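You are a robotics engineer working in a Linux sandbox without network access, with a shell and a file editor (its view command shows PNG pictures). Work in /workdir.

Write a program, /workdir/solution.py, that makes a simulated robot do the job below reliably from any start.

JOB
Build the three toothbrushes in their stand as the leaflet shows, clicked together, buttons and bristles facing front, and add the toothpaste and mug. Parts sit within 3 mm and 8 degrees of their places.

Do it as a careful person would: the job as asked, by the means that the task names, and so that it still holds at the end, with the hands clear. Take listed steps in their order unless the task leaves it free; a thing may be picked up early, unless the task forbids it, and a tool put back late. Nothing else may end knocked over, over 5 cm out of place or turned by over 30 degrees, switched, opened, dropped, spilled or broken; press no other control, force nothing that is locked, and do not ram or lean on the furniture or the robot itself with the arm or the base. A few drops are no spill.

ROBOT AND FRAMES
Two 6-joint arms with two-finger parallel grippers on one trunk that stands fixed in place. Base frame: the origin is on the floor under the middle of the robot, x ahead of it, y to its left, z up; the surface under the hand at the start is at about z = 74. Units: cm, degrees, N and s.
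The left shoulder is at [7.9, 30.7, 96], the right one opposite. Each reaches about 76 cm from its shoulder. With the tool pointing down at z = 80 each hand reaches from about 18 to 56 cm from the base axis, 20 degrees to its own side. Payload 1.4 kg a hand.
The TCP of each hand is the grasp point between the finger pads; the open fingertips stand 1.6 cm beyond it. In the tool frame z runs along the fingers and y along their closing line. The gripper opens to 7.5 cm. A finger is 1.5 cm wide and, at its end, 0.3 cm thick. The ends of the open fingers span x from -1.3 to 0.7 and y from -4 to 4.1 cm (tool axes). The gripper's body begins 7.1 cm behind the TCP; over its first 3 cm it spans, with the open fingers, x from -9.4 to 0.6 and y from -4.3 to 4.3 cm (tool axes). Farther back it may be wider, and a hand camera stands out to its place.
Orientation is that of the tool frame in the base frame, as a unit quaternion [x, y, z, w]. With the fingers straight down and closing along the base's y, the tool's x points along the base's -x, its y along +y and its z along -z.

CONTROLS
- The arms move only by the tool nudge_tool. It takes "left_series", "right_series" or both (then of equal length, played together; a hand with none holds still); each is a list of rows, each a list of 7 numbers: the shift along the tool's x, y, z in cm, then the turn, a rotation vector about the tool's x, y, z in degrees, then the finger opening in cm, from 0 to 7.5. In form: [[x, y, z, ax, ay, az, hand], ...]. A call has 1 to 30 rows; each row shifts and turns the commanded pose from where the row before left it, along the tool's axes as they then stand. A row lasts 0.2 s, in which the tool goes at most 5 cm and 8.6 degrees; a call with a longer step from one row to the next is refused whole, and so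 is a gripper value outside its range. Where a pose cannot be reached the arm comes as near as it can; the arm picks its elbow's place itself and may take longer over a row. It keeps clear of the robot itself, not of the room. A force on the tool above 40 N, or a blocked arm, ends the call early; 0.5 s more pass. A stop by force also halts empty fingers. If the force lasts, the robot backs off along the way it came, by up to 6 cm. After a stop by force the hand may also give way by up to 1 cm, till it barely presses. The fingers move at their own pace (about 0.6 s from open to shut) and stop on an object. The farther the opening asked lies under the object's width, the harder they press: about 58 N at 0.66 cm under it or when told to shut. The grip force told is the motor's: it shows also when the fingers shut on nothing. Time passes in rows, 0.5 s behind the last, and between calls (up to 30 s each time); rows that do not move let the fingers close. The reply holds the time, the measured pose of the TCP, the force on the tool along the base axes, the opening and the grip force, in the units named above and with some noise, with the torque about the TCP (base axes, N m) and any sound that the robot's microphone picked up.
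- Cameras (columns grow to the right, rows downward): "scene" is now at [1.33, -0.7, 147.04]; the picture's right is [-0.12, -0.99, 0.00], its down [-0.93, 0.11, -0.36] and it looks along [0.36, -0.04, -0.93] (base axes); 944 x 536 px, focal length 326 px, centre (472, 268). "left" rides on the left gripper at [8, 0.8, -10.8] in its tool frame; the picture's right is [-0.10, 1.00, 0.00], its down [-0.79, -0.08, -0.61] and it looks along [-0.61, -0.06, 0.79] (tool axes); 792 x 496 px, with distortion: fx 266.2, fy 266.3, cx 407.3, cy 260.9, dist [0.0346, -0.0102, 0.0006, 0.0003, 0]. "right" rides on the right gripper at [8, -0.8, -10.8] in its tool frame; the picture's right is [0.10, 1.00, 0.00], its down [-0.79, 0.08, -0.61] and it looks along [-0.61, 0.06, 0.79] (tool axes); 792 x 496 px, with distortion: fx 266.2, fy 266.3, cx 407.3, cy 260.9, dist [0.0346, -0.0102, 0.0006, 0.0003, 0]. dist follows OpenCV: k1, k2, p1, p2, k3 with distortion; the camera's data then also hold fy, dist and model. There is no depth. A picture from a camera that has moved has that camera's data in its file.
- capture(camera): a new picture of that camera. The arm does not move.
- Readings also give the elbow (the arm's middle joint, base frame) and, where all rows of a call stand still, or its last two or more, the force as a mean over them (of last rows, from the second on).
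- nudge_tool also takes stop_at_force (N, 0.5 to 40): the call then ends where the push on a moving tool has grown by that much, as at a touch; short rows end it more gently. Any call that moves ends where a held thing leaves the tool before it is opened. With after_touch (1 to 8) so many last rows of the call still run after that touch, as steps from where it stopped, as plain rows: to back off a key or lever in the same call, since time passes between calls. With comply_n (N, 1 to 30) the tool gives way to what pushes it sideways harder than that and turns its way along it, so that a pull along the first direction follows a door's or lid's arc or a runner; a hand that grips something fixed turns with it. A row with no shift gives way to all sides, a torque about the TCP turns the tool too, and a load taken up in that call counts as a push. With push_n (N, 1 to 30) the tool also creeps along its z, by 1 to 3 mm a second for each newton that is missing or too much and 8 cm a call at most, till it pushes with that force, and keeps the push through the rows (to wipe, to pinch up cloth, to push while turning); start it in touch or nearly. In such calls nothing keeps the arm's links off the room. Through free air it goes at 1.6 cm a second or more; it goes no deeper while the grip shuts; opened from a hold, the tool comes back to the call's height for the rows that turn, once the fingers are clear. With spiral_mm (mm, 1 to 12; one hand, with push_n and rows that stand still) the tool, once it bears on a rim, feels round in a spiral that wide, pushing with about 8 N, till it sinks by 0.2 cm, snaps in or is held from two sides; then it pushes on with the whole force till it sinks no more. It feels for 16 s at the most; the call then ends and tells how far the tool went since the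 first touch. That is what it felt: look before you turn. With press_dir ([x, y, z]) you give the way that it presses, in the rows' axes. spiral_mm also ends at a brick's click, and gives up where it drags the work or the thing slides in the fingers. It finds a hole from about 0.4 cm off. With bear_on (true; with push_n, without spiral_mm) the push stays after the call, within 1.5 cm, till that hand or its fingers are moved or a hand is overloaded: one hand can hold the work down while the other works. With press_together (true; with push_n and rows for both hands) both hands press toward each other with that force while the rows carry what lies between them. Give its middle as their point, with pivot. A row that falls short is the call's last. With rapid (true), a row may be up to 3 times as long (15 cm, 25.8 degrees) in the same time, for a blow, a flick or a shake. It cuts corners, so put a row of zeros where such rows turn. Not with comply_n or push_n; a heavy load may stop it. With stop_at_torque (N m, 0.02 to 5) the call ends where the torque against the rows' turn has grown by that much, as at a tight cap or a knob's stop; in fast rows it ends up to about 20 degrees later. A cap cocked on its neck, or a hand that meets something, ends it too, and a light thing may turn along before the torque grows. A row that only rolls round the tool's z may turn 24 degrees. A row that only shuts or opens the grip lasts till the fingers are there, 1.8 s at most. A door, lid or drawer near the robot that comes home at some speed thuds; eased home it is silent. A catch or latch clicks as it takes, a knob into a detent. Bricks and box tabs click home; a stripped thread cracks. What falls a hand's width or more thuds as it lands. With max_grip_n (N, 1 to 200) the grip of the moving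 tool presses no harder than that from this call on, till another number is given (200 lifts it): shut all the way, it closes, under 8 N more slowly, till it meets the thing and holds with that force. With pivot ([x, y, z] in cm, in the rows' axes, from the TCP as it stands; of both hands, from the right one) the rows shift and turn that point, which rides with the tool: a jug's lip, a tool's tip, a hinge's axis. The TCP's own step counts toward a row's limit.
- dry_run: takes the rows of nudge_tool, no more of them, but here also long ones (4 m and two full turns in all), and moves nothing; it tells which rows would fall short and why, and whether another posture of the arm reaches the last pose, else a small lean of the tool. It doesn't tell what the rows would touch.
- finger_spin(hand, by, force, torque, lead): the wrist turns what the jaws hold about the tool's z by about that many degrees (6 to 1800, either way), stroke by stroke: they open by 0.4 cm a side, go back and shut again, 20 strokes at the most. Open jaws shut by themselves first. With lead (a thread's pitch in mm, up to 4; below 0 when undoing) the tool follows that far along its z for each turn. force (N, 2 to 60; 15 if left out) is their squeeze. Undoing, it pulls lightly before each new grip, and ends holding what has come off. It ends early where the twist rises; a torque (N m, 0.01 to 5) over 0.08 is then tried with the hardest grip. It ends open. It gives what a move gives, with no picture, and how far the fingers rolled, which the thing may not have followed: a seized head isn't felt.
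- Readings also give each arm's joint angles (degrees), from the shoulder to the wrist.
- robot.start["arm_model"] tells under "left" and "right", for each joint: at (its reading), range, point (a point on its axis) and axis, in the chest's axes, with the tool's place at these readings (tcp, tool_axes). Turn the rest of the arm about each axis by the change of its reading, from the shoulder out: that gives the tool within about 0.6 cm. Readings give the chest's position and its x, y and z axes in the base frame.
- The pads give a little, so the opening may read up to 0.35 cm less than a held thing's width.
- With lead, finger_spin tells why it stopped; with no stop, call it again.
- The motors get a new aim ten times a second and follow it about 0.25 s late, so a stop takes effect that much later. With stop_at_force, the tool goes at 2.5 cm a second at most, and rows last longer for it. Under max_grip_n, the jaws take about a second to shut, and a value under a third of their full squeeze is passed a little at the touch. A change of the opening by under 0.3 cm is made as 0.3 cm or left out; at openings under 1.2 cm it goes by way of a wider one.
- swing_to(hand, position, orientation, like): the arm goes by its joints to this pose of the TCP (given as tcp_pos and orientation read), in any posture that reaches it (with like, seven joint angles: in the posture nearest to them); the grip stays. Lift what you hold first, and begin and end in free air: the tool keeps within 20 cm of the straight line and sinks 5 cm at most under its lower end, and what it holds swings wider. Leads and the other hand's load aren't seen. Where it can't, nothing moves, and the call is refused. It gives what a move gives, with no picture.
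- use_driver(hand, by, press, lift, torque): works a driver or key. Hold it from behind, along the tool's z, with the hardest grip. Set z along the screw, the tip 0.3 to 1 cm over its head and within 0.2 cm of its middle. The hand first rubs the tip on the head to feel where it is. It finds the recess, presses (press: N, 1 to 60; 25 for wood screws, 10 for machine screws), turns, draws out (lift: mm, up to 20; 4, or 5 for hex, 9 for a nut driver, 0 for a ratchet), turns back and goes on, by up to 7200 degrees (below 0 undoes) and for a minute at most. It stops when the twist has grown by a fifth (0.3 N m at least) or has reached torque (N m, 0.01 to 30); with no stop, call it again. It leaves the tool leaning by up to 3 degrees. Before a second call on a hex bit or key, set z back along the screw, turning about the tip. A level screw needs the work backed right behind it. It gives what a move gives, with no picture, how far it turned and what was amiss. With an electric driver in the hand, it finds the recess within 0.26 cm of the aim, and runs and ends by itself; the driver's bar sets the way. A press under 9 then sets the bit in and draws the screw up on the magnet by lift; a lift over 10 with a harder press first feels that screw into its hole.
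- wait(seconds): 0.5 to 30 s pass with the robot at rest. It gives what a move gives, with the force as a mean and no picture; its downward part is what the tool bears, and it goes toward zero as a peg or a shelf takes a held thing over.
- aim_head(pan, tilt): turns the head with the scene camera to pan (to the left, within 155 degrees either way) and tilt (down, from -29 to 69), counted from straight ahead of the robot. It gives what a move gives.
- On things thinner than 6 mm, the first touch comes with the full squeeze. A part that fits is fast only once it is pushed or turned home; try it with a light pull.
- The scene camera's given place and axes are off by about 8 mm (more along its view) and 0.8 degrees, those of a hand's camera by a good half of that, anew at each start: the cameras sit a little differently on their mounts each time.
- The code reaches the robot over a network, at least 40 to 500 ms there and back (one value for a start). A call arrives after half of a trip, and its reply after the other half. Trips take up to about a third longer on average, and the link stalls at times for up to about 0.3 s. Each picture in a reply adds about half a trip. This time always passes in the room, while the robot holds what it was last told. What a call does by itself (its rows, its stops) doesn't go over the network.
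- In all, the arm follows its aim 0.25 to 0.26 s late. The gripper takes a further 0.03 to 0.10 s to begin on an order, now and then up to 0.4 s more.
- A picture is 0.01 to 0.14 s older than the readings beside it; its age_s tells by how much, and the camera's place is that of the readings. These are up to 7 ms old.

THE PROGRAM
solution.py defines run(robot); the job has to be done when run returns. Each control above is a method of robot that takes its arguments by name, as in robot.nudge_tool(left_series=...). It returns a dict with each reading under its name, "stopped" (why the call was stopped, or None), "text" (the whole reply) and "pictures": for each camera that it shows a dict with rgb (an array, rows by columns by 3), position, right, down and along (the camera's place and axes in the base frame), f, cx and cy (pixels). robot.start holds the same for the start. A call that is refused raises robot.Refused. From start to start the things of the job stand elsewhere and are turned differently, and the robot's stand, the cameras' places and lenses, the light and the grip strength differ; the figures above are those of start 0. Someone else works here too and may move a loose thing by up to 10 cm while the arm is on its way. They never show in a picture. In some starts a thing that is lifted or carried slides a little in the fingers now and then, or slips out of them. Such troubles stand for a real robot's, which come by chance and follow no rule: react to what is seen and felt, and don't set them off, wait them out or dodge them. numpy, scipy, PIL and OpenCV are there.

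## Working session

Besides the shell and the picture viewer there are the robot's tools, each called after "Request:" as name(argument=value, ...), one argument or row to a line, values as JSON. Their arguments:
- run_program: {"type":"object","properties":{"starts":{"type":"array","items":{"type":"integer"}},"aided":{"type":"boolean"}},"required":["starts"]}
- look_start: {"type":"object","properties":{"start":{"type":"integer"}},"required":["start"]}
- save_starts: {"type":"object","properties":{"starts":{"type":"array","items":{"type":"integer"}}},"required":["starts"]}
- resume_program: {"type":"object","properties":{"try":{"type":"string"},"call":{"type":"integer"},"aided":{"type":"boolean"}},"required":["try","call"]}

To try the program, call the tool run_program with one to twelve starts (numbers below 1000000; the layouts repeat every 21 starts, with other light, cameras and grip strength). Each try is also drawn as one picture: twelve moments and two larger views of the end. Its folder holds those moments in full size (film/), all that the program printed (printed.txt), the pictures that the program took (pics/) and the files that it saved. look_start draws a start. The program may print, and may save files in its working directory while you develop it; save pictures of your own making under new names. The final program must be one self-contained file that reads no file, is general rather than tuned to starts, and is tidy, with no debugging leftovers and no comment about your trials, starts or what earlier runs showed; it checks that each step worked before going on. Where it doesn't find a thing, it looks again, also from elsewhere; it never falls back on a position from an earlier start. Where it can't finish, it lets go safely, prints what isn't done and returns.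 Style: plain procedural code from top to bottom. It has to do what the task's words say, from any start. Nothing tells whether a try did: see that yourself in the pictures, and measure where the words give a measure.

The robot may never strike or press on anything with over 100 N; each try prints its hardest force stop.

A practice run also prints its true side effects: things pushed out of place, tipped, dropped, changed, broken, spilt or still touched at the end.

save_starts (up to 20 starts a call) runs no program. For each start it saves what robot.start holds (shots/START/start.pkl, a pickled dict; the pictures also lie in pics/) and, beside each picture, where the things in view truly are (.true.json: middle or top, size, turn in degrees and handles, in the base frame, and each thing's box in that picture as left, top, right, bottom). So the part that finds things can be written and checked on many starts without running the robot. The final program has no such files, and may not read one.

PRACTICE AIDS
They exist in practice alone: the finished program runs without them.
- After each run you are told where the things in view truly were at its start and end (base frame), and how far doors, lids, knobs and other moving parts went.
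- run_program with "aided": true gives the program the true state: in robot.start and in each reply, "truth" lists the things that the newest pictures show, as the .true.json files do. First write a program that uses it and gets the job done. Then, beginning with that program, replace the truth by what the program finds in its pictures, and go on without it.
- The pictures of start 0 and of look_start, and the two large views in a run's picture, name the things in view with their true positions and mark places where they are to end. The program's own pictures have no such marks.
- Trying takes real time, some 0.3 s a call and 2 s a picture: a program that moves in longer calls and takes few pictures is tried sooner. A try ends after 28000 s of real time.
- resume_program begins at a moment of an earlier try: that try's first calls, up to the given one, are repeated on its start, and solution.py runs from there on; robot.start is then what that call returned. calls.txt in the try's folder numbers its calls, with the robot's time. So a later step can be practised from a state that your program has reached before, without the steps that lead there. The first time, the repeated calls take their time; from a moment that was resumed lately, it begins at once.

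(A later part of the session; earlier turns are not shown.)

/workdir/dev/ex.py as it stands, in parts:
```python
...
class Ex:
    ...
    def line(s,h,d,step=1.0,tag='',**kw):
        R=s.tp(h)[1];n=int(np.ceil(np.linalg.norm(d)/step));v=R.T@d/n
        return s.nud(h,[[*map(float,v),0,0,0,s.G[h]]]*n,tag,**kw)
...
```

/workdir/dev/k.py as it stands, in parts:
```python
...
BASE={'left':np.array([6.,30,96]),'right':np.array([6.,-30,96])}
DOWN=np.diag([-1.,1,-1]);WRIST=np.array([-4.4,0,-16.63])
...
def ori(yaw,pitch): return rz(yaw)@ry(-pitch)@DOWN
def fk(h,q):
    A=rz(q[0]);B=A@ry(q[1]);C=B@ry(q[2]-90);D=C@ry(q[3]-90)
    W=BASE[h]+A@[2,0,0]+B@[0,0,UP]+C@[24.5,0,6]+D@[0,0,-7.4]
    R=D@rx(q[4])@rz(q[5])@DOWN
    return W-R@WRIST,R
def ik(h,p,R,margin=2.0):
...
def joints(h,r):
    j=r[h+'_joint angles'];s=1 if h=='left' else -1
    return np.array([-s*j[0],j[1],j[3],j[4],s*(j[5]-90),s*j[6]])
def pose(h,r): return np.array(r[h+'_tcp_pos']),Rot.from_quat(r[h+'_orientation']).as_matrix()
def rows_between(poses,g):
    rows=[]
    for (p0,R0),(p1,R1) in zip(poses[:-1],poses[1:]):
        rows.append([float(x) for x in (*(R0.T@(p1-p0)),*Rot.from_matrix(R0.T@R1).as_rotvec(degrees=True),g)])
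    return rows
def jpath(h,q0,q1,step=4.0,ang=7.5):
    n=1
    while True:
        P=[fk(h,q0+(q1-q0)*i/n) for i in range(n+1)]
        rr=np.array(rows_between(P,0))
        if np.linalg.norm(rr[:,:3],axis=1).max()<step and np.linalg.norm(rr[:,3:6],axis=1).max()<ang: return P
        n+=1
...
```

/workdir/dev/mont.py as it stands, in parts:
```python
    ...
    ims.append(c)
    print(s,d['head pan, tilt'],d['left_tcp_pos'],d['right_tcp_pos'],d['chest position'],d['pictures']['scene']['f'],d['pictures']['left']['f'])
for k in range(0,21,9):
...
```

View /workdir/dev/a.png

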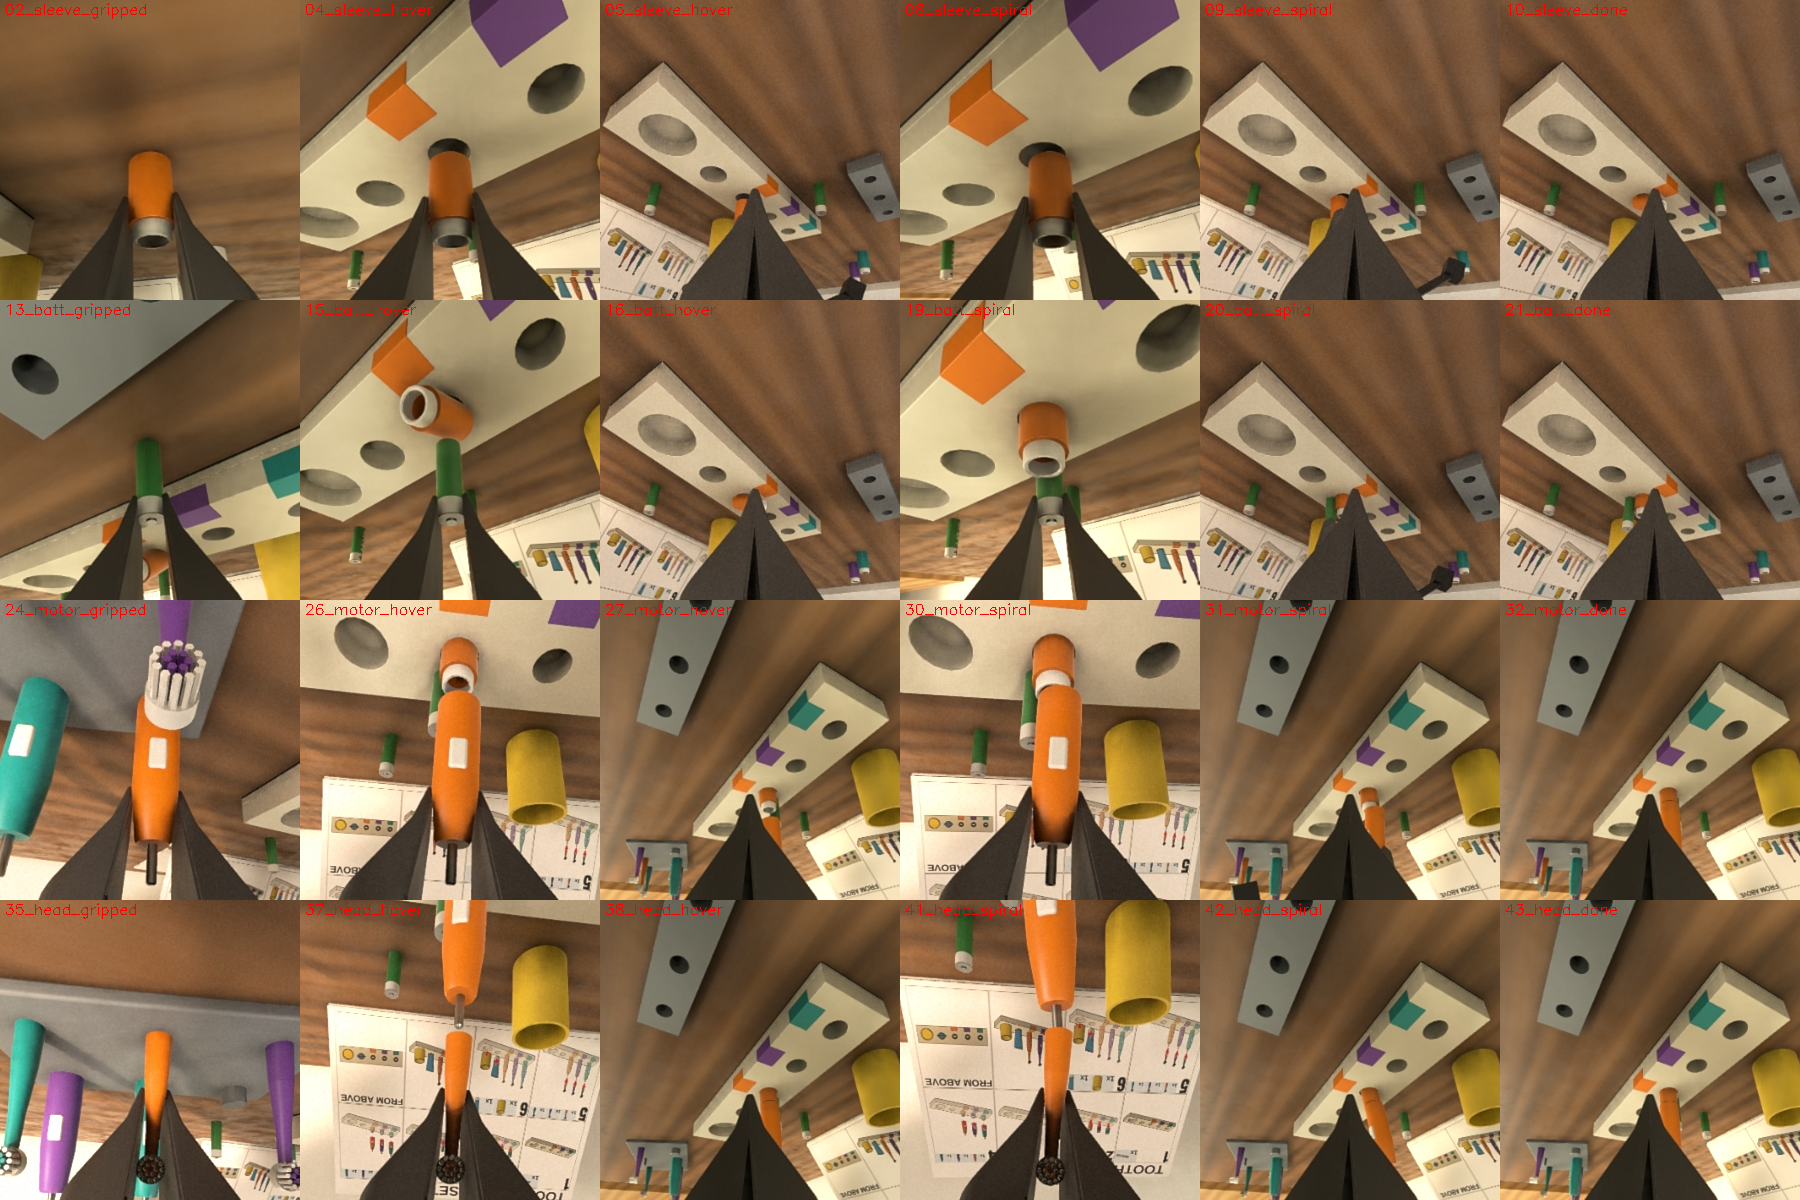

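```bash
cd /workdir; cat > solution.py <<'E'
import sys,pickle
sys.path.insert(0,'/workdir/dev')
from k import *
def run(robot):
    S=robot.start;log=[];cmd={h:(pose(h,S)[0],DOWN.copy()) for h in BASE};last=[S]
    rng=np.random.default_rng(1)
    def send(h,qs,tag,**kw):
        P=[cmd[h]]+[fk(h,q) for q in qs];rows=rows_between(P,0)
        for i in range(0,len(rows),30): r=robot.nudge_tool(**{h+'_series':rows[i:i+30]},**kw)
        cmd[h]=P[-1];last[0]=r
        extra=[l for l in r['text'].split('\n') if not l.startswith(('t:','left_','right_','chest','head','left joints','right joints'))]
        if extra: print(tag,extra)
        log.append(dict(h=h,tag=tag,qc=qs[-1],n=len(qs),read={k:v for k,v in r.items() if k not in('pictures','truth')}))
        return r
    def go(h,q,tag='go'):
        q0=ik(h,*cmd[h],0);n=len(jpath(h,q0,q))-1
        return send(h,[q0+(q-q0)*(i+1)/n for i in range(n)],tag)
    try:
      for h,sg in(('right',-1),('left',1)):
        for p,yaw,pit in(([45,sg*35,95],0,15),([58,sg*45,92],sg*10,45)):
            q=ik(h,p,ori(yaw,pit));go(h,q)
            qq=q.copy()
            for k in range(3):
                for s in(1,-1):
                    for i in range(8): qq=qq+s*(0.12,0.25,0.5)[k];send(h,[qq],f'step{k}')
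            for amp,n in((1.5,8),(1.5,12),(2.5,16),(1.0,8)):
                for s in(1,-1):
                    send(h,[q+s*1.0,q+s*2.0],'off')
                    send(h,[q+s*amp*(-1)**(i+1)*(1-i/n) for i in range(n)]+[q],f'dither{amp}_{n}')
            for st in(0.1,0.3,1.0):
                for s in(1,-1):
                    send(h,[q+s*1.0,q+s*2.0],'off');m=int(2/st)
                    send(h,[q+s*2*(1-(i+1)/m) for i in range(m)],f'ramp{st}');send(h,[q]*3,'rest')
        go(h,ik(h,[35,sg*40,98],ori(0,10)))
      T=S['truth']
      for h,p,yaw,pit in(('right',[42,-54,0],-30,10),('right',[58,-50,0],-20,40),('right',[45,-52,0],10,30)):
        if min(np.hypot(*(np.array(t['centre'][:2])-c)) for t in T for c in(p[:2],np.array(p[:2])-[10,0]))<11: continue
        go(h,ik(h,[p[0],p[1],98],ori(yaw,pit+10)));go(h,ik(h,[p[0],p[1],80],ori(yaw,pit)))
        for z in np.arange(79,68,-0.5):
            r=send(h,[ik(h,[p[0],p[1],z],ori(yaw,pit))]*4,'press')
            if r['stopped'] or np.linalg.norm(r[h+'_wrist_force'])>28: break
        for z in np.arange(z,80,1): send(h,[ik(h,[p[0],p[1],z],ori(yaw,pit))]*4,'unpress')
        go(h,ik(h,[p[0],p[1],98],ori(yaw,pit+10)))
    finally: pickle.dump(log,open('log.pkl','wb'))
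E
```

```text
(no output)
```

Request:
run_program(
  starts=[14,33,57],
  aided=true,
)

```text
start 14: the program crashed; ended at 42 s after 51 calls; force stops 0; side effects: none; picture: runs/008_start14/film.png
truly, at the start (base frame, cm): toothbrush stand middle [47.7, 11.2, 75.4], turned -65.0 degrees; battery sleeve middle [42.8, 43.3, 76.4], turned 23.0 degrees; toothbrush battery middle [31.7, 12.9, 76.5], turned -90.0 degrees; battery sleeve middle [67.0, 35.3, 76.4], turned 154.0 degrees; toothbrush battery middle [43.6, 38.9, 76.5], turned -19.0 degrees; battery sleeve middle [36.6, 44.3, 76.4], turned 41.0 degrees; toothbrush battery middle [26.7, -6.3, 76.5], turned 126.0 degrees; toothpaste tube middle [51.3, 49.6, 80.3], turned 166.0 degrees; tooth mug middle [52.9, 39.3, 78.2], turned 72.0 degrees; motor unit middle [56.4, -18.5, 80.0], turned -76.0 degrees; brush head middle [50.9, -26.5, 78.5], turned -76.0 degrees; motor unit middle [57.9, -24.8, 80.0], turned -76.0 degrees; brush head middle [47.8, -13.9, 78.5], turned -76.0 degrees; motor unit middle [54.8, -12.2, 80.0], turned -76.0 degrees; brush head middle [49.4, -20.2, 78.5], turned -76.0 degrees; cell block middle [31.0, 27.0, 74.9], turned -90.0 degrees
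truly, at the end (base frame, cm): toothbrush stand middle [47.7, 11.2, 75.4], turned -65.0 degrees; battery sleeve middle [42.8, 43.3, 76.4], turned 23.0 degrees; toothbrush battery middle [31.7, 12.9, 76.5], turned -90.0 degrees; battery sleeve middle [67.0, 35.3, 76.4], turned 154.0 degrees; toothbrush battery middle [43.6, 38.9, 76.5], turned -19.0 degrees; battery sleeve middle [36.6, 44.3, 76.4], turned 41.0 degrees; toothbrush battery middle [26.7, -6.3, 76.5], turned 126.0 degrees; toothpaste tube middle [51.3, 49.6, 80.3], turned 166.0 degrees; tooth mug middle [52.9, 39.3, 78.2], turned 72.0 degrees; motor unit middle [56.4, -18.5, 80.0], turned -76.0 degrees; brush head middle [50.9, -26.5, 78.5], turned -76.0 degrees; motor unit middle [57.9, -24.8, 80.0], turned -76.0 degrees; brush head middle [47.8, -13.9, 78.5], turned -76.0 degrees; motor unit middle [54.8, -12.2, 80.0], turned -76.0 degrees; brush head middle [49.4, -20.2, 78.5], turned -76.0 degrees; cell block middle [31.0, 27.0, 74.9], turned -90.0 degrees
Traceback (most recent call last):
  File "solution.py", line 29, in run
    send(h,[q+s*amp*(-1)**(i+1)*(1-i/n) for i in range(n)]+[q],f'dither{amp}_{n}')
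    ~~~~^^^^^^^^^^^^^^^^^^^^^^^^^^^^^^^^^^^^^^^^^^^^^^^^^^^^^^^^^^^^^^^^^^^^^^^^^^
  File "solution.py", line 9, in send
    for i in range(0,len(rows),30): r=robot.nudge_tool(**{h+'_series':rows[i:i+30]},**kw)
                                      ~~~~~~~~~~~~~~~~^^^^^^^^^^^^^^^^^^^^^^^^^^^^^^^^^^^
Refused: row 1 steps farther than a row can; nothing moved

start 33: the program crashed; ended at 42 s after 51 calls; force stops 0; side effects: none; picture: runs/008_start33/film.png
truly, at the start (base frame, cm): toothbrush stand middle [47.7, 8.9, 75.4], turned -97.0 degrees; battery sleeve middle [58.7, 43.7, 76.4], turned -39.0 degrees; toothbrush battery middle [41.6, 50.4, 76.5], turned 102.0 degrees; battery sleeve middle [44.8, 43.0, 76.4], turned -60.0 degrees; toothbrush battery middle [32.9, 5.6, 76.5], turned 139.0 degrees; battery sleeve middle [27.5, 38.4, 76.4], turned 113.0 degrees; toothbrush battery middle [34.6, 0.7, 76.5], turned -17.0 degrees; toothpaste tube middle [37.7, 33.9, 80.3], turned 32.0 degrees; tooth mug middle [46.1, 34.4, 78.2], turned -111.0 degrees; motor unit middle [50.2, -19.8, 80.0], turned -70.0 degrees; brush head middle [45.7, -28.4, 78.5], turned -70.0 degrees; motor unit middle [52.5, -25.9, 80.0], turned -70.0 degrees; brush head middle [41.2, -16.2, 78.5], turned -70.0 degrees; motor unit middle [47.9, -13.7, 80.0], turned -70.0 degrees; brush head middle [43.5, -22.3, 78.5], turned -70.0 degrees; cell block middle [31.0, 22.0, 74.9], turned -90.0 degrees
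truly, at the end (base frame, cm): toothbrush stand middle [47.7, 8.9, 75.4], turned -97.0 degrees; battery sleeve middle [58.7, 43.7, 76.4], turned -39.0 degrees; toothbrush battery middle [41.6, 50.4, 76.5], turned 102.0 degrees; battery sleeve middle [44.8, 43.0, 76.4], turned -60.0 degrees; toothbrush battery middle [32.9, 5.6, 76.5], turned 139.0 degrees; battery sleeve middle [27.5, 38.4, 76.4], turned 113.0 degrees; toothbrush battery middle [34.6, 0.7, 76.5], turned -17.0 degrees; toothpaste tube middle [37.7, 33.9, 80.3], turned 32.0 degrees; tooth mug middle [46.1, 34.4, 78.2], turned -111.0 degrees; motor unit middle [50.2, -19.8, 80.0], turned -70.0 degrees; brush head middle [45.7, -28.4, 78.5], turned -70.0 degrees; motor unit middle [52.5, -25.9, 80.0], turned -70.0 degrees; brush head middle [41.2, -16.2, 78.5], turned -70.0 degrees; motor unit middle [47.9, -13.7, 80.0], turned -70.0 degrees; brush head middle [43.5, -22.3, 78.5], turned -70.0 degrees; cell block middle [31.0, 22.0, 74.9], turned -90.0 degrees
Traceback (most recent call last):
  File "solution.py", line 29, in run
    send(h,[q+s*amp*(-1)**(i+1)*(1-i/n) for i in range(n)]+[q],f'dither{amp}_{n}')
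    ~~~~^^^^^^^^^^^^^^^^^^^^^^^^^^^^^^^^^^^^^^^^^^^^^^^^^^^^^^^^^^^^^^^^^^^^^^^^^^
  File "solution.py", line 9, in send
    for i in range(0,len(rows),30): r=robot.nudge_tool(**{h+'_series':rows[i:i+30]},**kw)
                                      ~~~~~~~~~~~~~~~~^^^^^^^^^^^^^^^^^^^^^^^^^^^^^^^^^^^
Refused: row 1 steps farther than a row can; nothing moved

start 57: the program crashed; ended at 44 s after 51 calls; force stops 0; side effects: none; picture: runs/008_start57/film.png
truly, at the start (base frame, cm): toothbrush stand middle [46.0, 10.0, 75.4], turned -90.0 degrees; battery sleeve middle [63.0, 56.5, 76.4], turned 64.0 degrees; toothbrush battery middle [37.2, 13.1, 76.5], turned 67.0 degrees; battery sleeve middle [47.9, 43.9, 76.4], turned 179.0 degrees; toothbrush battery middle [34.6, 8.2, 76.5], turned -13.0 degrees; battery sleeve middle [37.7, 49.5, 76.4], turned 9.0 degrees; toothbrush battery middle [37.0, 3.4, 76.5], turned 151.0 degrees; toothpaste tube middle [49.4, 35.2, 80.3], turned 153.0 degrees; tooth mug middle [54.4, 22.3, 78.2], turned -1.0 degrees; motor unit middle [51.3, -19.4, 80.0], turned -65.0 degrees; brush head middle [47.6, -28.3, 78.5], turned -65.0 degrees; motor unit middle [54.1, -25.2, 80.0], turned -65.0 degrees; brush head middle [42.0, -16.6, 78.5], turned -65.0 degrees; motor unit middle [48.5, -13.5, 80.0], turned -65.0 degrees; brush head middle [44.8, -22.5, 78.5], turned -65.0 degrees; cell block middle [31.0, 22.0, 74.9], turned -90.0 degrees
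truly, at the end (base frame, cm): toothbrush stand middle [46.0, 10.0, 75.4], turned -90.0 degrees; battery sleeve middle [63.0, 56.5, 76.4], turned 64.0 degrees; toothbrush battery middle [37.2, 13.1, 76.5], turned 67.0 degrees; battery sleeve middle [47.9, 43.9, 76.4], turned 179.0 degrees; toothbrush battery middle [34.6, 8.2, 76.5], turned -13.0 degrees; battery sleeve middle [37.7, 49.5, 76.4], turned 9.0 degrees; toothbrush battery middle [37.0, 3.4, 76.5], turned 151.0 degrees; toothpaste tube middle [49.4, 35.2, 80.3], turned 153.0 degrees; tooth mug middle [54.4, 22.3, 78.2], turned -1.0 degrees; motor unit middle [51.3, -19.4, 80.0], turned -65.0 degrees; brush head middle [47.6, -28.3, 78.5], turned -65.0 degrees; motor unit middle [54.1, -25.2, 80.0], turned -65.0 degrees; brush head middle [42.0, -16.6, 78.5], turned -65.0 degrees; motor unit middle [48.5, -13.5, 80.0], turned -65.0 degrees; brush head middle [44.8, -22.5, 78.5], turned -65.0 degrees; peg board middle [48.2, -20.9, 75.3], turned -65.0 degrees
Traceback (most recent call last):
  File "solution.py", line 29, in run
    send(h,[q+s*amp*(-1)**(i+1)*(1-i/n) for i in range(n)]+[q],f'dither{amp}_{n}')
    ~~~~^^^^^^^^^^^^^^^^^^^^^^^^^^^^^^^^^^^^^^^^^^^^^^^^^^^^^^^^^^^^^^^^^^^^^^^^^^
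  File "solution.py", line 9, in send
    for i in range(0,len(rows),30): r=robot.nudge_tool(**{h+'_series':rows[i:i+30]},**kw)
                                      ~~~~~~~~~~~~~~~~^^^^^^^^^^^^^^^^^^^^^^^^^^^^^^^^^^^
Refused: row 1 steps farther than a row can; nothing moved
```

```bash
cd /workdir/dev; cat ../runs/008_*/printed.txt | cut -c1-250 | head; cat > t9.py <<'E'
from cal import *
import glob
np.set_printoptions(precision=2,suppress=True,linewidth=220)
def bestq(h,rd):
    p,R=pose(h,rd);j=joints(h,rd)
    def f(q):
        a,B=fk(h,q);return np.r_[(a-p)/.005,Rot.from_matrix(B@R.T).as_rotvec(degrees=True)/.035,(q-j)/.03]
    return least_squares(f,j).x
if __name__=='__main__':
  for d in sorted(glob.glob('../runs/008_*')):
    L=pickle.load(open(d+'/log.pkl','rb'))
    for e in L: e['q']=bestq(e['h'],e['read']);e['e']=e['qc']-e['q']
    pickle.dump(L,open(d+'/l2.pkl','wb'))
  L=pickle.load(open('../runs/008_start14/l2.pkl','rb'))
  for e in L[:33]+L[49:83]: print(e['tag'],e['e'],e['q']-L[0]['qc'])
E
python3 t9.py
```

```text
Traceback (most recent call last):
  File "solution.py", line 29, in run
    send(h,[q+s*amp*(-1)**(i+1)*(1-i/n) for i in range(n)]+[q],f'dither{amp}_{n}')
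    ~~~~^^^^^^^^^^^^^^^^^^^^^^^^^^^^^^^^^^^^^^^^^^^^^^^^^^^^^^^^^^^^^^^^^^^^^^^^^^
  File "solution.py", line 9, in send
    for i in range(0,len(rows),30): r=robot.nudge_tool(**{h+'_series':rows[i:i+30]},**kw)
go [-0.2  -0.34 -0.45  0.06  0.99  0.23] [ 0.2   0.34  0.45 -0.06 -0.99 -0.23]
step0 [-0.03 -0.19 -0.36  0.17  0.72  0.08] [ 0.15  0.31  0.48 -0.05 -0.6   0.04]
step0 [-0.04 -0.25 -0.14 -0.01  0.75  0.2 ] [ 0.28  0.49  0.38  0.25 -0.51  0.04]
step0 [-0.02 -0.29 -0.03  0.1   0.73  0.33] [ 0.38  0.65  0.39  0.26 -0.37  0.03]
step0 [-0.02 -0.15  0.02  0.24  0.8   0.4 ] [ 0.5   0.63  0.46  0.24 -0.32  0.08]
step0 [-0.   -0.37  0.26 -0.1   0.9   0.35] [ 0.6   0.97  0.34  0.7  -0.3   0.25]
step0 [ 0.03 -0.21  0.22  0.03  0.92  0.51] [ 0.69  0.93  0.5   0.69 -0.2   0.21]
step0 [-0.07 -0.52  0.36 -0.23  0.92  0.21] [ 0.91  1.36  0.48  1.07 -0.08  0.63]
step0 [-0.04 -0.44  0.17 -0.12  0.84  0.26] [1.   1.4  0.79 1.08 0.12 0.7 ]
step0 [-0.12 -0.63  0.33 -0.42  0.81  0.23] [0.96 1.47 0.51 1.26 0.03 0.61]
step0 [-0.16 -0.76  0.29 -0.4   0.6   0.07] [0.88 1.48 0.43 1.12 0.12 0.65]
step0 [-0.31 -0.85  0.24 -0.53  0.78  0.01] [ 0.91  1.45  0.36  1.13 -0.18  0.59]
step0 [-0.26 -0.89  0.11 -0.09  0.68  0.14] [ 0.74  1.37  0.37  0.57 -0.2   0.34]
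step0 [-0.37 -1.03 -0.   -0.19  0.56  0.01] [ 0.73  1.39  0.36  0.55 -0.2   0.35]
step0 [-0.38 -0.83 -0.22  0.05  0.52  0.  ] [ 0.62  1.07  0.46  0.19 -0.28  0.24]
step0 [-0.46 -0.97 -0.06 -0.11  0.61 -0.1 ] [ 0.58  1.09  0.18  0.23 -0.49  0.22]
step0 [-0.38 -0.95  0.14 -0.2   0.5  -0.25] [ 0.38  0.95 -0.14  0.2  -0.5   0.25]
step1 [-0.35 -0.75 -0.02  0.1   0.76 -0.01] [ 0.6   1.    0.27  0.15 -0.51  0.26]
step1 [-0.11 -0.53  0.11  0.13  0.89  0.15] [ 0.61  1.03  0.39  0.37 -0.39  0.35]
step1 [-0.09 -0.51  0.17 -0.01  0.76  0.13] [ 0.84  1.26  0.58  0.76 -0.01  0.62]
step1 [ 0.08 -0.46  0.32 -0.03  0.76  0.28] [0.92 1.46 0.68 1.03 0.24 0.72]
step1 [ 0.04 -0.53  0.44  0.1   0.95  0.5 ] [1.21 1.78 0.81 1.15 0.3  0.75]
step1 [ 0.04 -0.45  0.26  0.13  0.88  0.28] [1.46 1.95 1.24 1.37 0.62 1.22]
step1 [-0.08 -0.22  0.2   0.03  1.04  0.22] [1.83 1.97 1.55 1.72 0.71 1.53]
step1 [ 0.05 -0.4   0.18  0.16  0.78  0.11] [1.95 2.4  1.82 1.84 1.22 1.89]
step1 [-0.17 -0.63 -0.03 -0.15  0.65 -0.06] [1.92 2.38 1.78 1.9  1.1  1.81]
step1 [-0.19 -0.88  0.2  -0.36  0.49 -0.04] [1.69 2.38 1.3  1.86 1.01 1.54]
step1 [-0.23 -0.93 -0.05 -0.2   0.47 -0.17] [1.48 2.18 1.3  1.45 0.78 1.42]
step1 [-0.26 -0.95 -0.28 -0.23  0.56 -0.16] [1.26 1.95 1.28 1.23 0.44 1.16]
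step1 [-0.33 -0.83 -0.41 -0.29  0.26  0.05] [1.08 1.58 1.16 1.04 0.49 0.7 ]
step1 [-0.32 -0.66 -0.5  -0.15  0.24 -0.11] [0.82 1.16 1.   0.65 0.26 0.61]
step1 [-0.31 -0.84 -0.31 -0.29  0.45 -0.07] [ 0.56  1.09  0.56  0.54 -0.2   0.32]
step1 [-0.36 -0.96 -0.35 -0.04  0.46 -0.25] [ 0.36  0.96  0.35  0.04 -0.46  0.25]
off [-0.11 -0.27 -0.26  0.73  0.8   0.5 ] [2.11 2.27 2.26 1.27 1.2  1.5 ]
```

```bash
cd /workdir; python3 - <<'E'
s=open('solution.py').read()
s=s.replace("qq=q.copy()","qq=q.copy();V=np.array([1,1,-1,1,1,1.])").replace("qq=qq+s*(0.12,0.25,0.5)[k]","qq=qq+s*V*(0.03,0.12,0.4)[k]").replace("for i in range(8): qq","for i in range((16,8,6)[k]): qq")
s=s.replace("((1.5,8),(1.5,12),(2.5,16),(1.0,8))","((1.0,8),(1.0,16),(0.6,8))").replace("in(1,-1):\n                    send(h,[q+s*1.0","in(V,-V,V,-V):\n                    send(h,[q+s*1.0").replace("(0.1,0.3,1.0)","(0.07,0.5)")
s=s.replace("def run(robot):","def run(robot):\n  try: run2(robot)\n  except Exception as e: print('ERR',e)\ndef run2(robot):").replace("(('right',-1),('left',1))","(('right',-1),)").replace("T=S['truth']","T=[]")
s=s.replace("(('right',[42,-54,0],-30,10),('right',[58,-50,0],-20,40),('right',[45,-52,0],10,30))","(('right',[42,-42,0],-20,10),('right',[60,-42,0],-15,45),('right',[45,-42,0],15,30))").replace("        if min(np.hypot(*(np.array(t['centre'][:2])-c)) for t in T for c in(p[:2],np.array(p[:2])-[10,0]))<11: continue\n","")
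open('solution.py','w').write(s)
E
```

```text
(no output)
```

Request:
run_program(
  starts=[14,57],
)

```text
start 14: the program ran to its end; ended at 403 s after 296 calls; force stops 0; side effects: none; picture: runs/009_start14/film.png
truly, at the start (base frame, cm): toothbrush stand middle [47.7, 11.2, 75.4], turned -65.0 degrees; battery sleeve middle [42.8, 43.3, 76.4], turned 23.0 degrees; toothbrush battery middle [31.7, 12.9, 76.5], turned -90.0 degrees; battery sleeve middle [67.0, 35.3, 76.4], turned 154.0 degrees; toothbrush battery middle [43.6, 38.9, 76.5], turned -19.0 degrees; battery sleeve middle [36.6, 44.3, 76.4], turned 41.0 degrees; toothbrush battery middle [26.7, -6.3, 76.5], turned 126.0 degrees; toothpaste tube middle [51.3, 49.6, 80.3], turned 166.0 degrees; tooth mug middle [52.9, 39.3, 78.2], turned 72.0 degrees; motor unit middle [56.4, -18.5, 80.0], turned -76.0 degrees; brush head middle [50.9, -26.5, 78.5], turned -76.0 degrees; motor unit middle [57.9, -24.8, 80.0], turned -76.0 degrees; brush head middle [47.8, -13.9, 78.5], turned -76.0 degrees; motor unit middle [54.8, -12.2, 80.0], turned -76.0 degrees; brush head middle [49.4, -20.2, 78.5], turned -76.0 degrees; cell block middle [31.0, 27.0, 74.9], turned -90.0 degrees
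truly, at the end (base frame, cm): toothbrush stand middle [47.7, 11.2, 75.4], turned -65.0 degrees; battery sleeve middle [42.8, 43.3, 76.4], turned 23.0 degrees; toothbrush battery middle [31.7, 12.9, 76.5], turned -90.0 degrees; battery sleeve middle [67.0, 35.3, 76.4], turned 154.0 degrees; toothbrush battery middle [43.6, 38.9, 76.5], turned -19.0 degrees; battery sleeve middle [36.6, 44.3, 76.4], turned 41.0 degrees; toothbrush battery middle [26.7, -6.3, 76.5], turned 126.0 degrees; toothpaste tube middle [51.3, 49.6, 80.3], turned 166.0 degrees; tooth mug middle [52.9, 39.3, 78.2], turned 72.0 degrees; motor unit middle [56.4, -18.5, 80.0], turned -76.0 degrees; brush head middle [50.9, -26.5, 78.5], turned -76.0 degrees; motor unit middle [57.9, -24.8, 80.0], turned -76.0 degrees; brush head middle [47.8, -13.9, 78.5], turned -76.0 degrees; motor unit middle [54.8, -12.2, 80.0], turned -76.0 degrees; brush head middle [49.4, -20.2, 78.5], turned -76.0 degrees; cell block middle [31.0, 27.0, 74.9], turned -90.0 degrees

start 57: the program ran to its end; ended at 415 s after 296 calls; force stops 0; side effects: none; picture: runs/009_start57/film.png
truly, at the start (base frame, cm): toothbrush stand middle [46.0, 10.0, 75.4], turned -90.0 degrees; battery sleeve middle [63.0, 56.5, 76.4], turned 64.0 degrees; toothbrush battery middle [37.2, 13.1, 76.5], turned 67.0 degrees; battery sleeve middle [47.9, 43.9, 76.4], turned 179.0 degrees; toothbrush battery middle [34.6, 8.2, 76.5], turned -13.0 degrees; battery sleeve middle [37.7, 49.5, 76.4], turned 9.0 degrees; toothbrush battery middle [37.0, 3.4, 76.5], turned 151.0 degrees; toothpaste tube middle [49.4, 35.2, 80.3], turned 153.0 degrees; tooth mug middle [54.4, 22.3, 78.2], turned -1.0 degrees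; motor unit middle [51.3, -19.4, 80.0], turned -65.0 degrees; brush head middle [47.6, -28.3, 78.5], turned -65.0 degrees; motor unit middle [54.1, -25.2, 80.0], turned -65.0 degrees; brush head middle [42.0, -16.6, 78.5], turned -65.0 degrees; motor unit middle [48.5, -13.5, 80.0], turned -65.0 degrees; brush head middle [44.8, -22.5, 78.5], turned -65.0 degrees; cell block middle [31.0, 22.0, 74.9], turned -90.0 degrees
truly, at the end (base frame, cm): toothbrush stand middle [46.0, 10.0, 75.4], turned -90.0 degrees; battery sleeve middle [63.0, 56.5, 76.4], turned 64.0 degrees; toothbrush battery middle [37.2, 13.1, 76.5], turned 67.0 degrees; battery sleeve middle [47.9, 43.9, 76.4], turned 179.0 degrees; toothbrush battery middle [34.6, 8.2, 76.5], turned -13.0 degrees; battery sleeve middle [37.7, 49.5, 76.4], turned 9.0 degrees; toothbrush battery middle [37.0, 3.4, 76.5], turned 151.0 degrees; toothpaste tube middle [49.4, 35.2, 80.3], turned 153.0 degrees; tooth mug middle [54.4, 22.3, 78.2], turned -1.0 degrees; motor unit middle [51.3, -19.4, 80.0], turned -65.0 degrees; brush head middle [47.6, -28.3, 78.5], turned -65.0 degrees; motor unit middle [54.1, -25.2, 80.0], turned -65.0 degrees; brush head middle [42.0, -16.6, 78.5], turned -65.0 degrees; motor unit middle [48.5, -13.5, 80.0], turned -65.0 degrees; brush head middle [44.8, -22.5, 78.5], turned -65.0 degrees; cell block middle [31.0, 22.0, 74.9], turned -90.0 degrees
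```

```bash
cd /workdir/dev; cat ../runs/009_*/printed.txt | cut -c1-250 | head; cat > t10.py <<'E'
from t9 import *
W=1500;canvas=[]
for d in sorted(glob.glob('../runs/009_*')):
    L=pickle.load(open(d+'/log.pkl','rb'))
    for e in L: e['q']=bestq(e['h'],e['read']);e['e']=e['qc']-e['q']
    pickle.dump(L,open(d+'/l2.pkl','wb'))
    F=[e for e in L if 'press' not in e['tag']]
    im=np.full((6*110,W,3),255,np.uint8)
    col={'ste':(0,0,0),'off':(180,180,180),'dit':(0,0,255),'ram':(255,0,0),'res':(0,160,0),'go':(0,200,200)}
    for j in range(6):
        m=np.median([e['e'][j] for e in F]);cv2.line(im,(0,55+110*j),(W,55+110*j),(200,200,200));cv2.putText(im,f'{m:.2f}',(0,15+110*j),0,.4,0)
        for i,e in enumerate(F): cv2.circle(im,(10+int(i*(W-20)/len(F)),int(55+110*j-(e['e'][j]-m)*70)),2,col[e['tag'][:3]],-1)
    canvas.append(im)
    P=[e for e in L if 'press' in e['tag']]
    def jac(h,q):
        p,R=fk(h,q);J=[]
        for k in np.eye(6):
            a,B=fk(h,q+1e-3*k);J.append(np.r_[(a-p)/100,Rot.from_matrix(B@R.T).as_rotvec()]/np.radians(1e-3))
        return np.array(J)
    T=np.array([jac(e['h'],e['q'])@np.r_[e['read']['right_wrist_force'],e['read']['right_torque']] for e in P]);E=np.radians([e['e'] for e in P])
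    print([np.polyfit(E[:,j],-T[:,j],1).round(2) for j in range(6)])
    if '14' in d:
      for e,t in zip(P[::2],T[::2]): print(e['tag'],fk('right',e['qc'])[0],e['read']['right_tcp_pos'],e['read']['right_wrist_force'],e['e'],t)
cv2.imwrite('a.png',np.vstack(canvas))
E
python3 t10.py
```

```text
[array([65.57, -0.12]), array([76.28, -0.23]), array([53.89,  1.95]), array([10.  , -0.04]), array([ 4.67, -0.07]), array([8.29, 0.1 ])]
press [ 42. -42.  79.] [41.42, -42.06, 78.71] [0.4, 0.5, 0.3] [-0.05  0.09 -0.97  0.23  0.81 -0.49] [ 0.2  -0.12 -0.12 -0.02  0.09 -0.05]
press [ 42. -42.  78.] [41.35, -42.03, 77.76] [-0.1, 0.4, -1.2] [-0.04  0.23 -1.1   0.18  0.79 -0.48] [0.17 0.49 0.35 0.07 0.07 0.02]
press [ 42. -42.  77.] [41.28, -42.04, 76.8] [0.2, 0.8, 0.4] [-0.02  0.36 -1.25  0.2   0.84 -0.5 ] [ 0.28 -0.1  -0.03  0.04  0.14 -0.07]
press [ 42. -42.  76.] [41.19, -42.02, 75.81] [0.6, 0.9, 0.0] [-0.01  0.47 -1.46  0.28  0.83 -0.56] [ 0.33 -0.05 -0.11 -0.06  0.18 -0.11]
press [ 42. -42.  75.] [41.19, -42.03, 75.67] [-1.4, 0.7, 5.8] [ 0.    1.68 -1.17 -1.23  0.84 -0.56] [ 0.08 -1.7  -0.42  0.43  0.03 -0.01]
press [ 42. -42.  74.] [41.19, -42.06, 75.56] [-2.8, 1.4, 12.5] [ 0.03  2.98 -0.95 -2.74  0.85 -0.58] [ 0.19 -3.73 -1.02  0.85  0.03  0.02]
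press [ 42. -42.  73.] [41.19, -42.07, 75.47] [-4.2, 2.4, 17.1] [ 0.07  4.12 -0.39 -4.75  0.81 -0.59] [ 0.35 -4.93 -1.1   1.38  0.12 -0.01]
press [ 42. -42.  72.] [41.18, -42.07, 75.35] [-3.0, 1.0, 21.9] [ 0.07  5.32 -0.03 -6.57  0.82 -0.6 ] [-0.05 -6.84 -2.5   1.15 -0.04 -0.02]
press [ 42. -42.  71.] [41.21, -42.08, 75.3] [-4.7, 2.3, 29.0] [ 0.07  6.74  0.13 -8.23  0.82 -0.55] [ 0.23 -8.91 -2.95  1.71 -0.   -0.  ]
unpress [ 42. -42.  72.] [41.21, -42.1, 75.39] [-3.4, 1.2, 23.1] [ 0.13  5.29  0.15 -6.76  0.73 -0.58] [ 0.06 -7.18 -2.55  1.26 -0.05  0.07]
unpress [ 42. -42.  74.] [41.19, -42.09, 75.54] [0.0, 1.5, 13.3] [ 0.11  2.46 -0.06 -3.76  0.78 -0.57] [ 0.53 -4.43 -2.1   0.37  0.19 -0.05]
unpress [ 42. -42.  76.] [41.23, -42.08, 75.73] [2.5, -0.8, 2.6] [ 0.09 -0.13 -0.59 -0.58  0.77 -0.56] [ 0.04 -1.39 -1.49 -0.57 -0.01  0.02]
unpress [ 42. -42.  78.] [40.96, -41.98, 77.15] [1.3, -0.5, -1.4] [ 0.08 -0.16 -2.16  1.3   0.75 -0.59] [ 0.01  0.22 -0.29 -0.35 -0.01  0.03]
press [ 60. -42.  79.] [59.23, -42.03, 78.59] [0.1, 0.8, 0.8] [-0.03  0.55 -1.81  0.62  0.54 -0.84] [ 0.47 -0.4  -0.24 -0.09  0.14 -0.  ]
press [ 60. -42.  78.] [59.14, -42.02, 77.51] [0.2, -0.2, 0.5] [-0.02  0.55 -2.04  0.78  0.55 -0.85] [-0.1  -0.28 -0.23 -0.09 -0.04 -0.01]
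press [ 60. -42.  77.] [59.12, -41.97, 76.48] [-0.1, 0.5, 1.0] [-0.07  0.51 -2.07  0.83  0.57 -0.83] [ 0.27 -0.49 -0.25 -0.1   0.09 -0.01]
press [ 60. -42.  76.] [59.11, -42.03, 76.38] [-4.6, 0.7, 7.6] [ 0.01  1.82 -2.19 -0.23  0.5  -0.83] [-0.17 -2.98 -0.66 -0.   -0.08  0.02]
press [ 60. -42.  75.] [59.12, -42.02, 76.29] [-8.0, 1.9, 10.7] [-0.    3.15 -2.23 -1.49  0.5  -0.83] [ 0.08 -3.89 -0.33  0.31 -0.05  0.06]
press [ 60. -42.  74.] [59.11, -42.05, 76.17] [-12.1, 2.7, 15.8] [ 0.03  4.49 -2.34 -2.75  0.5  -0.84] [-0.03 -5.69 -0.39  0.5  -0.12  0.03]
press [ 60. -42.  73.] [59.1, -42.09, 76.08] [-19.1, 3.5, 22.6] [ 0.09  5.9  -2.53 -3.98  0.44 -0.86] [-0.4  -7.75  0.11  1.08 -0.22  0.09]
unpress [ 60. -42.  74.] [59.11, -42.07, 76.18] [-12.3, 2.3, 15.0] [ 0.06  4.45 -2.09 -3.15  0.44 -0.86] [-0.24 -5.28 -0.12  0.61 -0.14  0.04]
unpress [ 60. -42.  76.] [59.13, -42.08, 76.39] [-5.1, 1.2, 6.7] [ 0.07  1.75 -1.87 -0.65  0.44 -0.86] [-0.01 -2.41 -0.16  0.24 -0.06 -0.01]
unpress [ 60. -42.  78.] [59.06, -42.05, 76.87] [1.3, 0.7, -0.5] [ 0.05 -0.29 -2.05  1.38  0.44 -0.86] [ 0.54  0.03 -0.26 -0.17  0.16 -0.03]
press [ 45. -42.  79.] [44.13, -42.02, 78.8] [0.1, -0.4, -0.1] [ 0.36  0.71 -1.49 -0.02  0.16 -0.5 ] [-0.17  0.01 -0.05 -0.03 -0.06 -0.02]
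press [ 45. -42.  78.] [44.14, -42.04, 77.83] [0.3, -0.5, -0.5] [ 0.18  0.72 -1.41 -0.14  0.61 -0.62] [-0.19  0.1  -0.07 -0.08 -0.1  -0.01]
press [ 45. -42.  77.] [44.21, -42.04, 76.89] [0.1, -0.2, 0.6] [ 0.15  0.68 -1.2  -0.33  0.6  -0.6 ] [-0.06 -0.23 -0.19 -0.05 -0.   -0.  ]
press [ 45. -42.  76.] [44.18, -42.03, 76.08] [-0.9, -0.5, 3.8] [ 0.16  1.01 -1.19 -0.68  0.6  -0.61] [-0.3  -1.33 -0.63 -0.11 -0.03  0.01]
press [ 45. -42.  75.] [44.19, -42.01, 75.95] [-4.0, -0.3, 10.7] [ 0.14  2.49 -1.07 -2.19  0.59 -0.49] [-0.59 -3.23 -0.88  0.25 -0.07 -0.02]
press [ 45. -42.  74.] [44.16, -42.07, 75.87] [-7.4, -0.9, 17.9] [ 0.29  4.1  -1.06 -3.74  0.44 -0.54] [-1.24 -5.38 -1.33  0.46 -0.16 -0.05]
press [ 45. -42.  73.] [44.16, -42.07, 75.77] [-9.3, 1.8, 22.6] [ 0.52  5.63 -0.94 -5.44 -0.1  -0.43] [-0.38 -6.57 -1.22  0.83  0.35 -0.16]
unpress [ 45.  -42.   72.5] [44.16, -42.09, 75.72] [-11.1, 1.9, 28.2] [ 0.68  6.43 -0.97 -6.16 -0.35 -0.2 ] [-0.55 -8.28 -1.73  0.92  0.41 -0.18]
unpress [ 45.  -42.   74.5] [44.16, -42.07, 75.9] [-4.4, 0.3, 13.7] [ 0.64  3.2  -1.04 -2.9  -0.32 -0.14] [-0.43 -4.22 -1.3   0.23  0.14 -0.11]
unpress [ 45.  -42.   76.5] [44.17, -42.06, 76.1] [0.0, -0.7, -0.8] [ 0.48  0.24 -1.49  0.53  0.03 -0.1 ] [-0.28  0.25  0.07 -0.02 -0.1   0.01]
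unpress [ 45.  -42.   78.5] [43.73, -41.81, 77.74] [-0.2, 0.1, -1.5] [ 0.23  0.23 -2.22  0.55  0.32 -0.32] [ 0.04  0.6   0.45  0.14 -0.    0.02]
[array([64.09, -0.01]), array([76.56, -0.11]), array([70.27,  2.48]), array([8.63, 0.01]), array([10.79, -0.18]), array([5.14, 0.08])]
```

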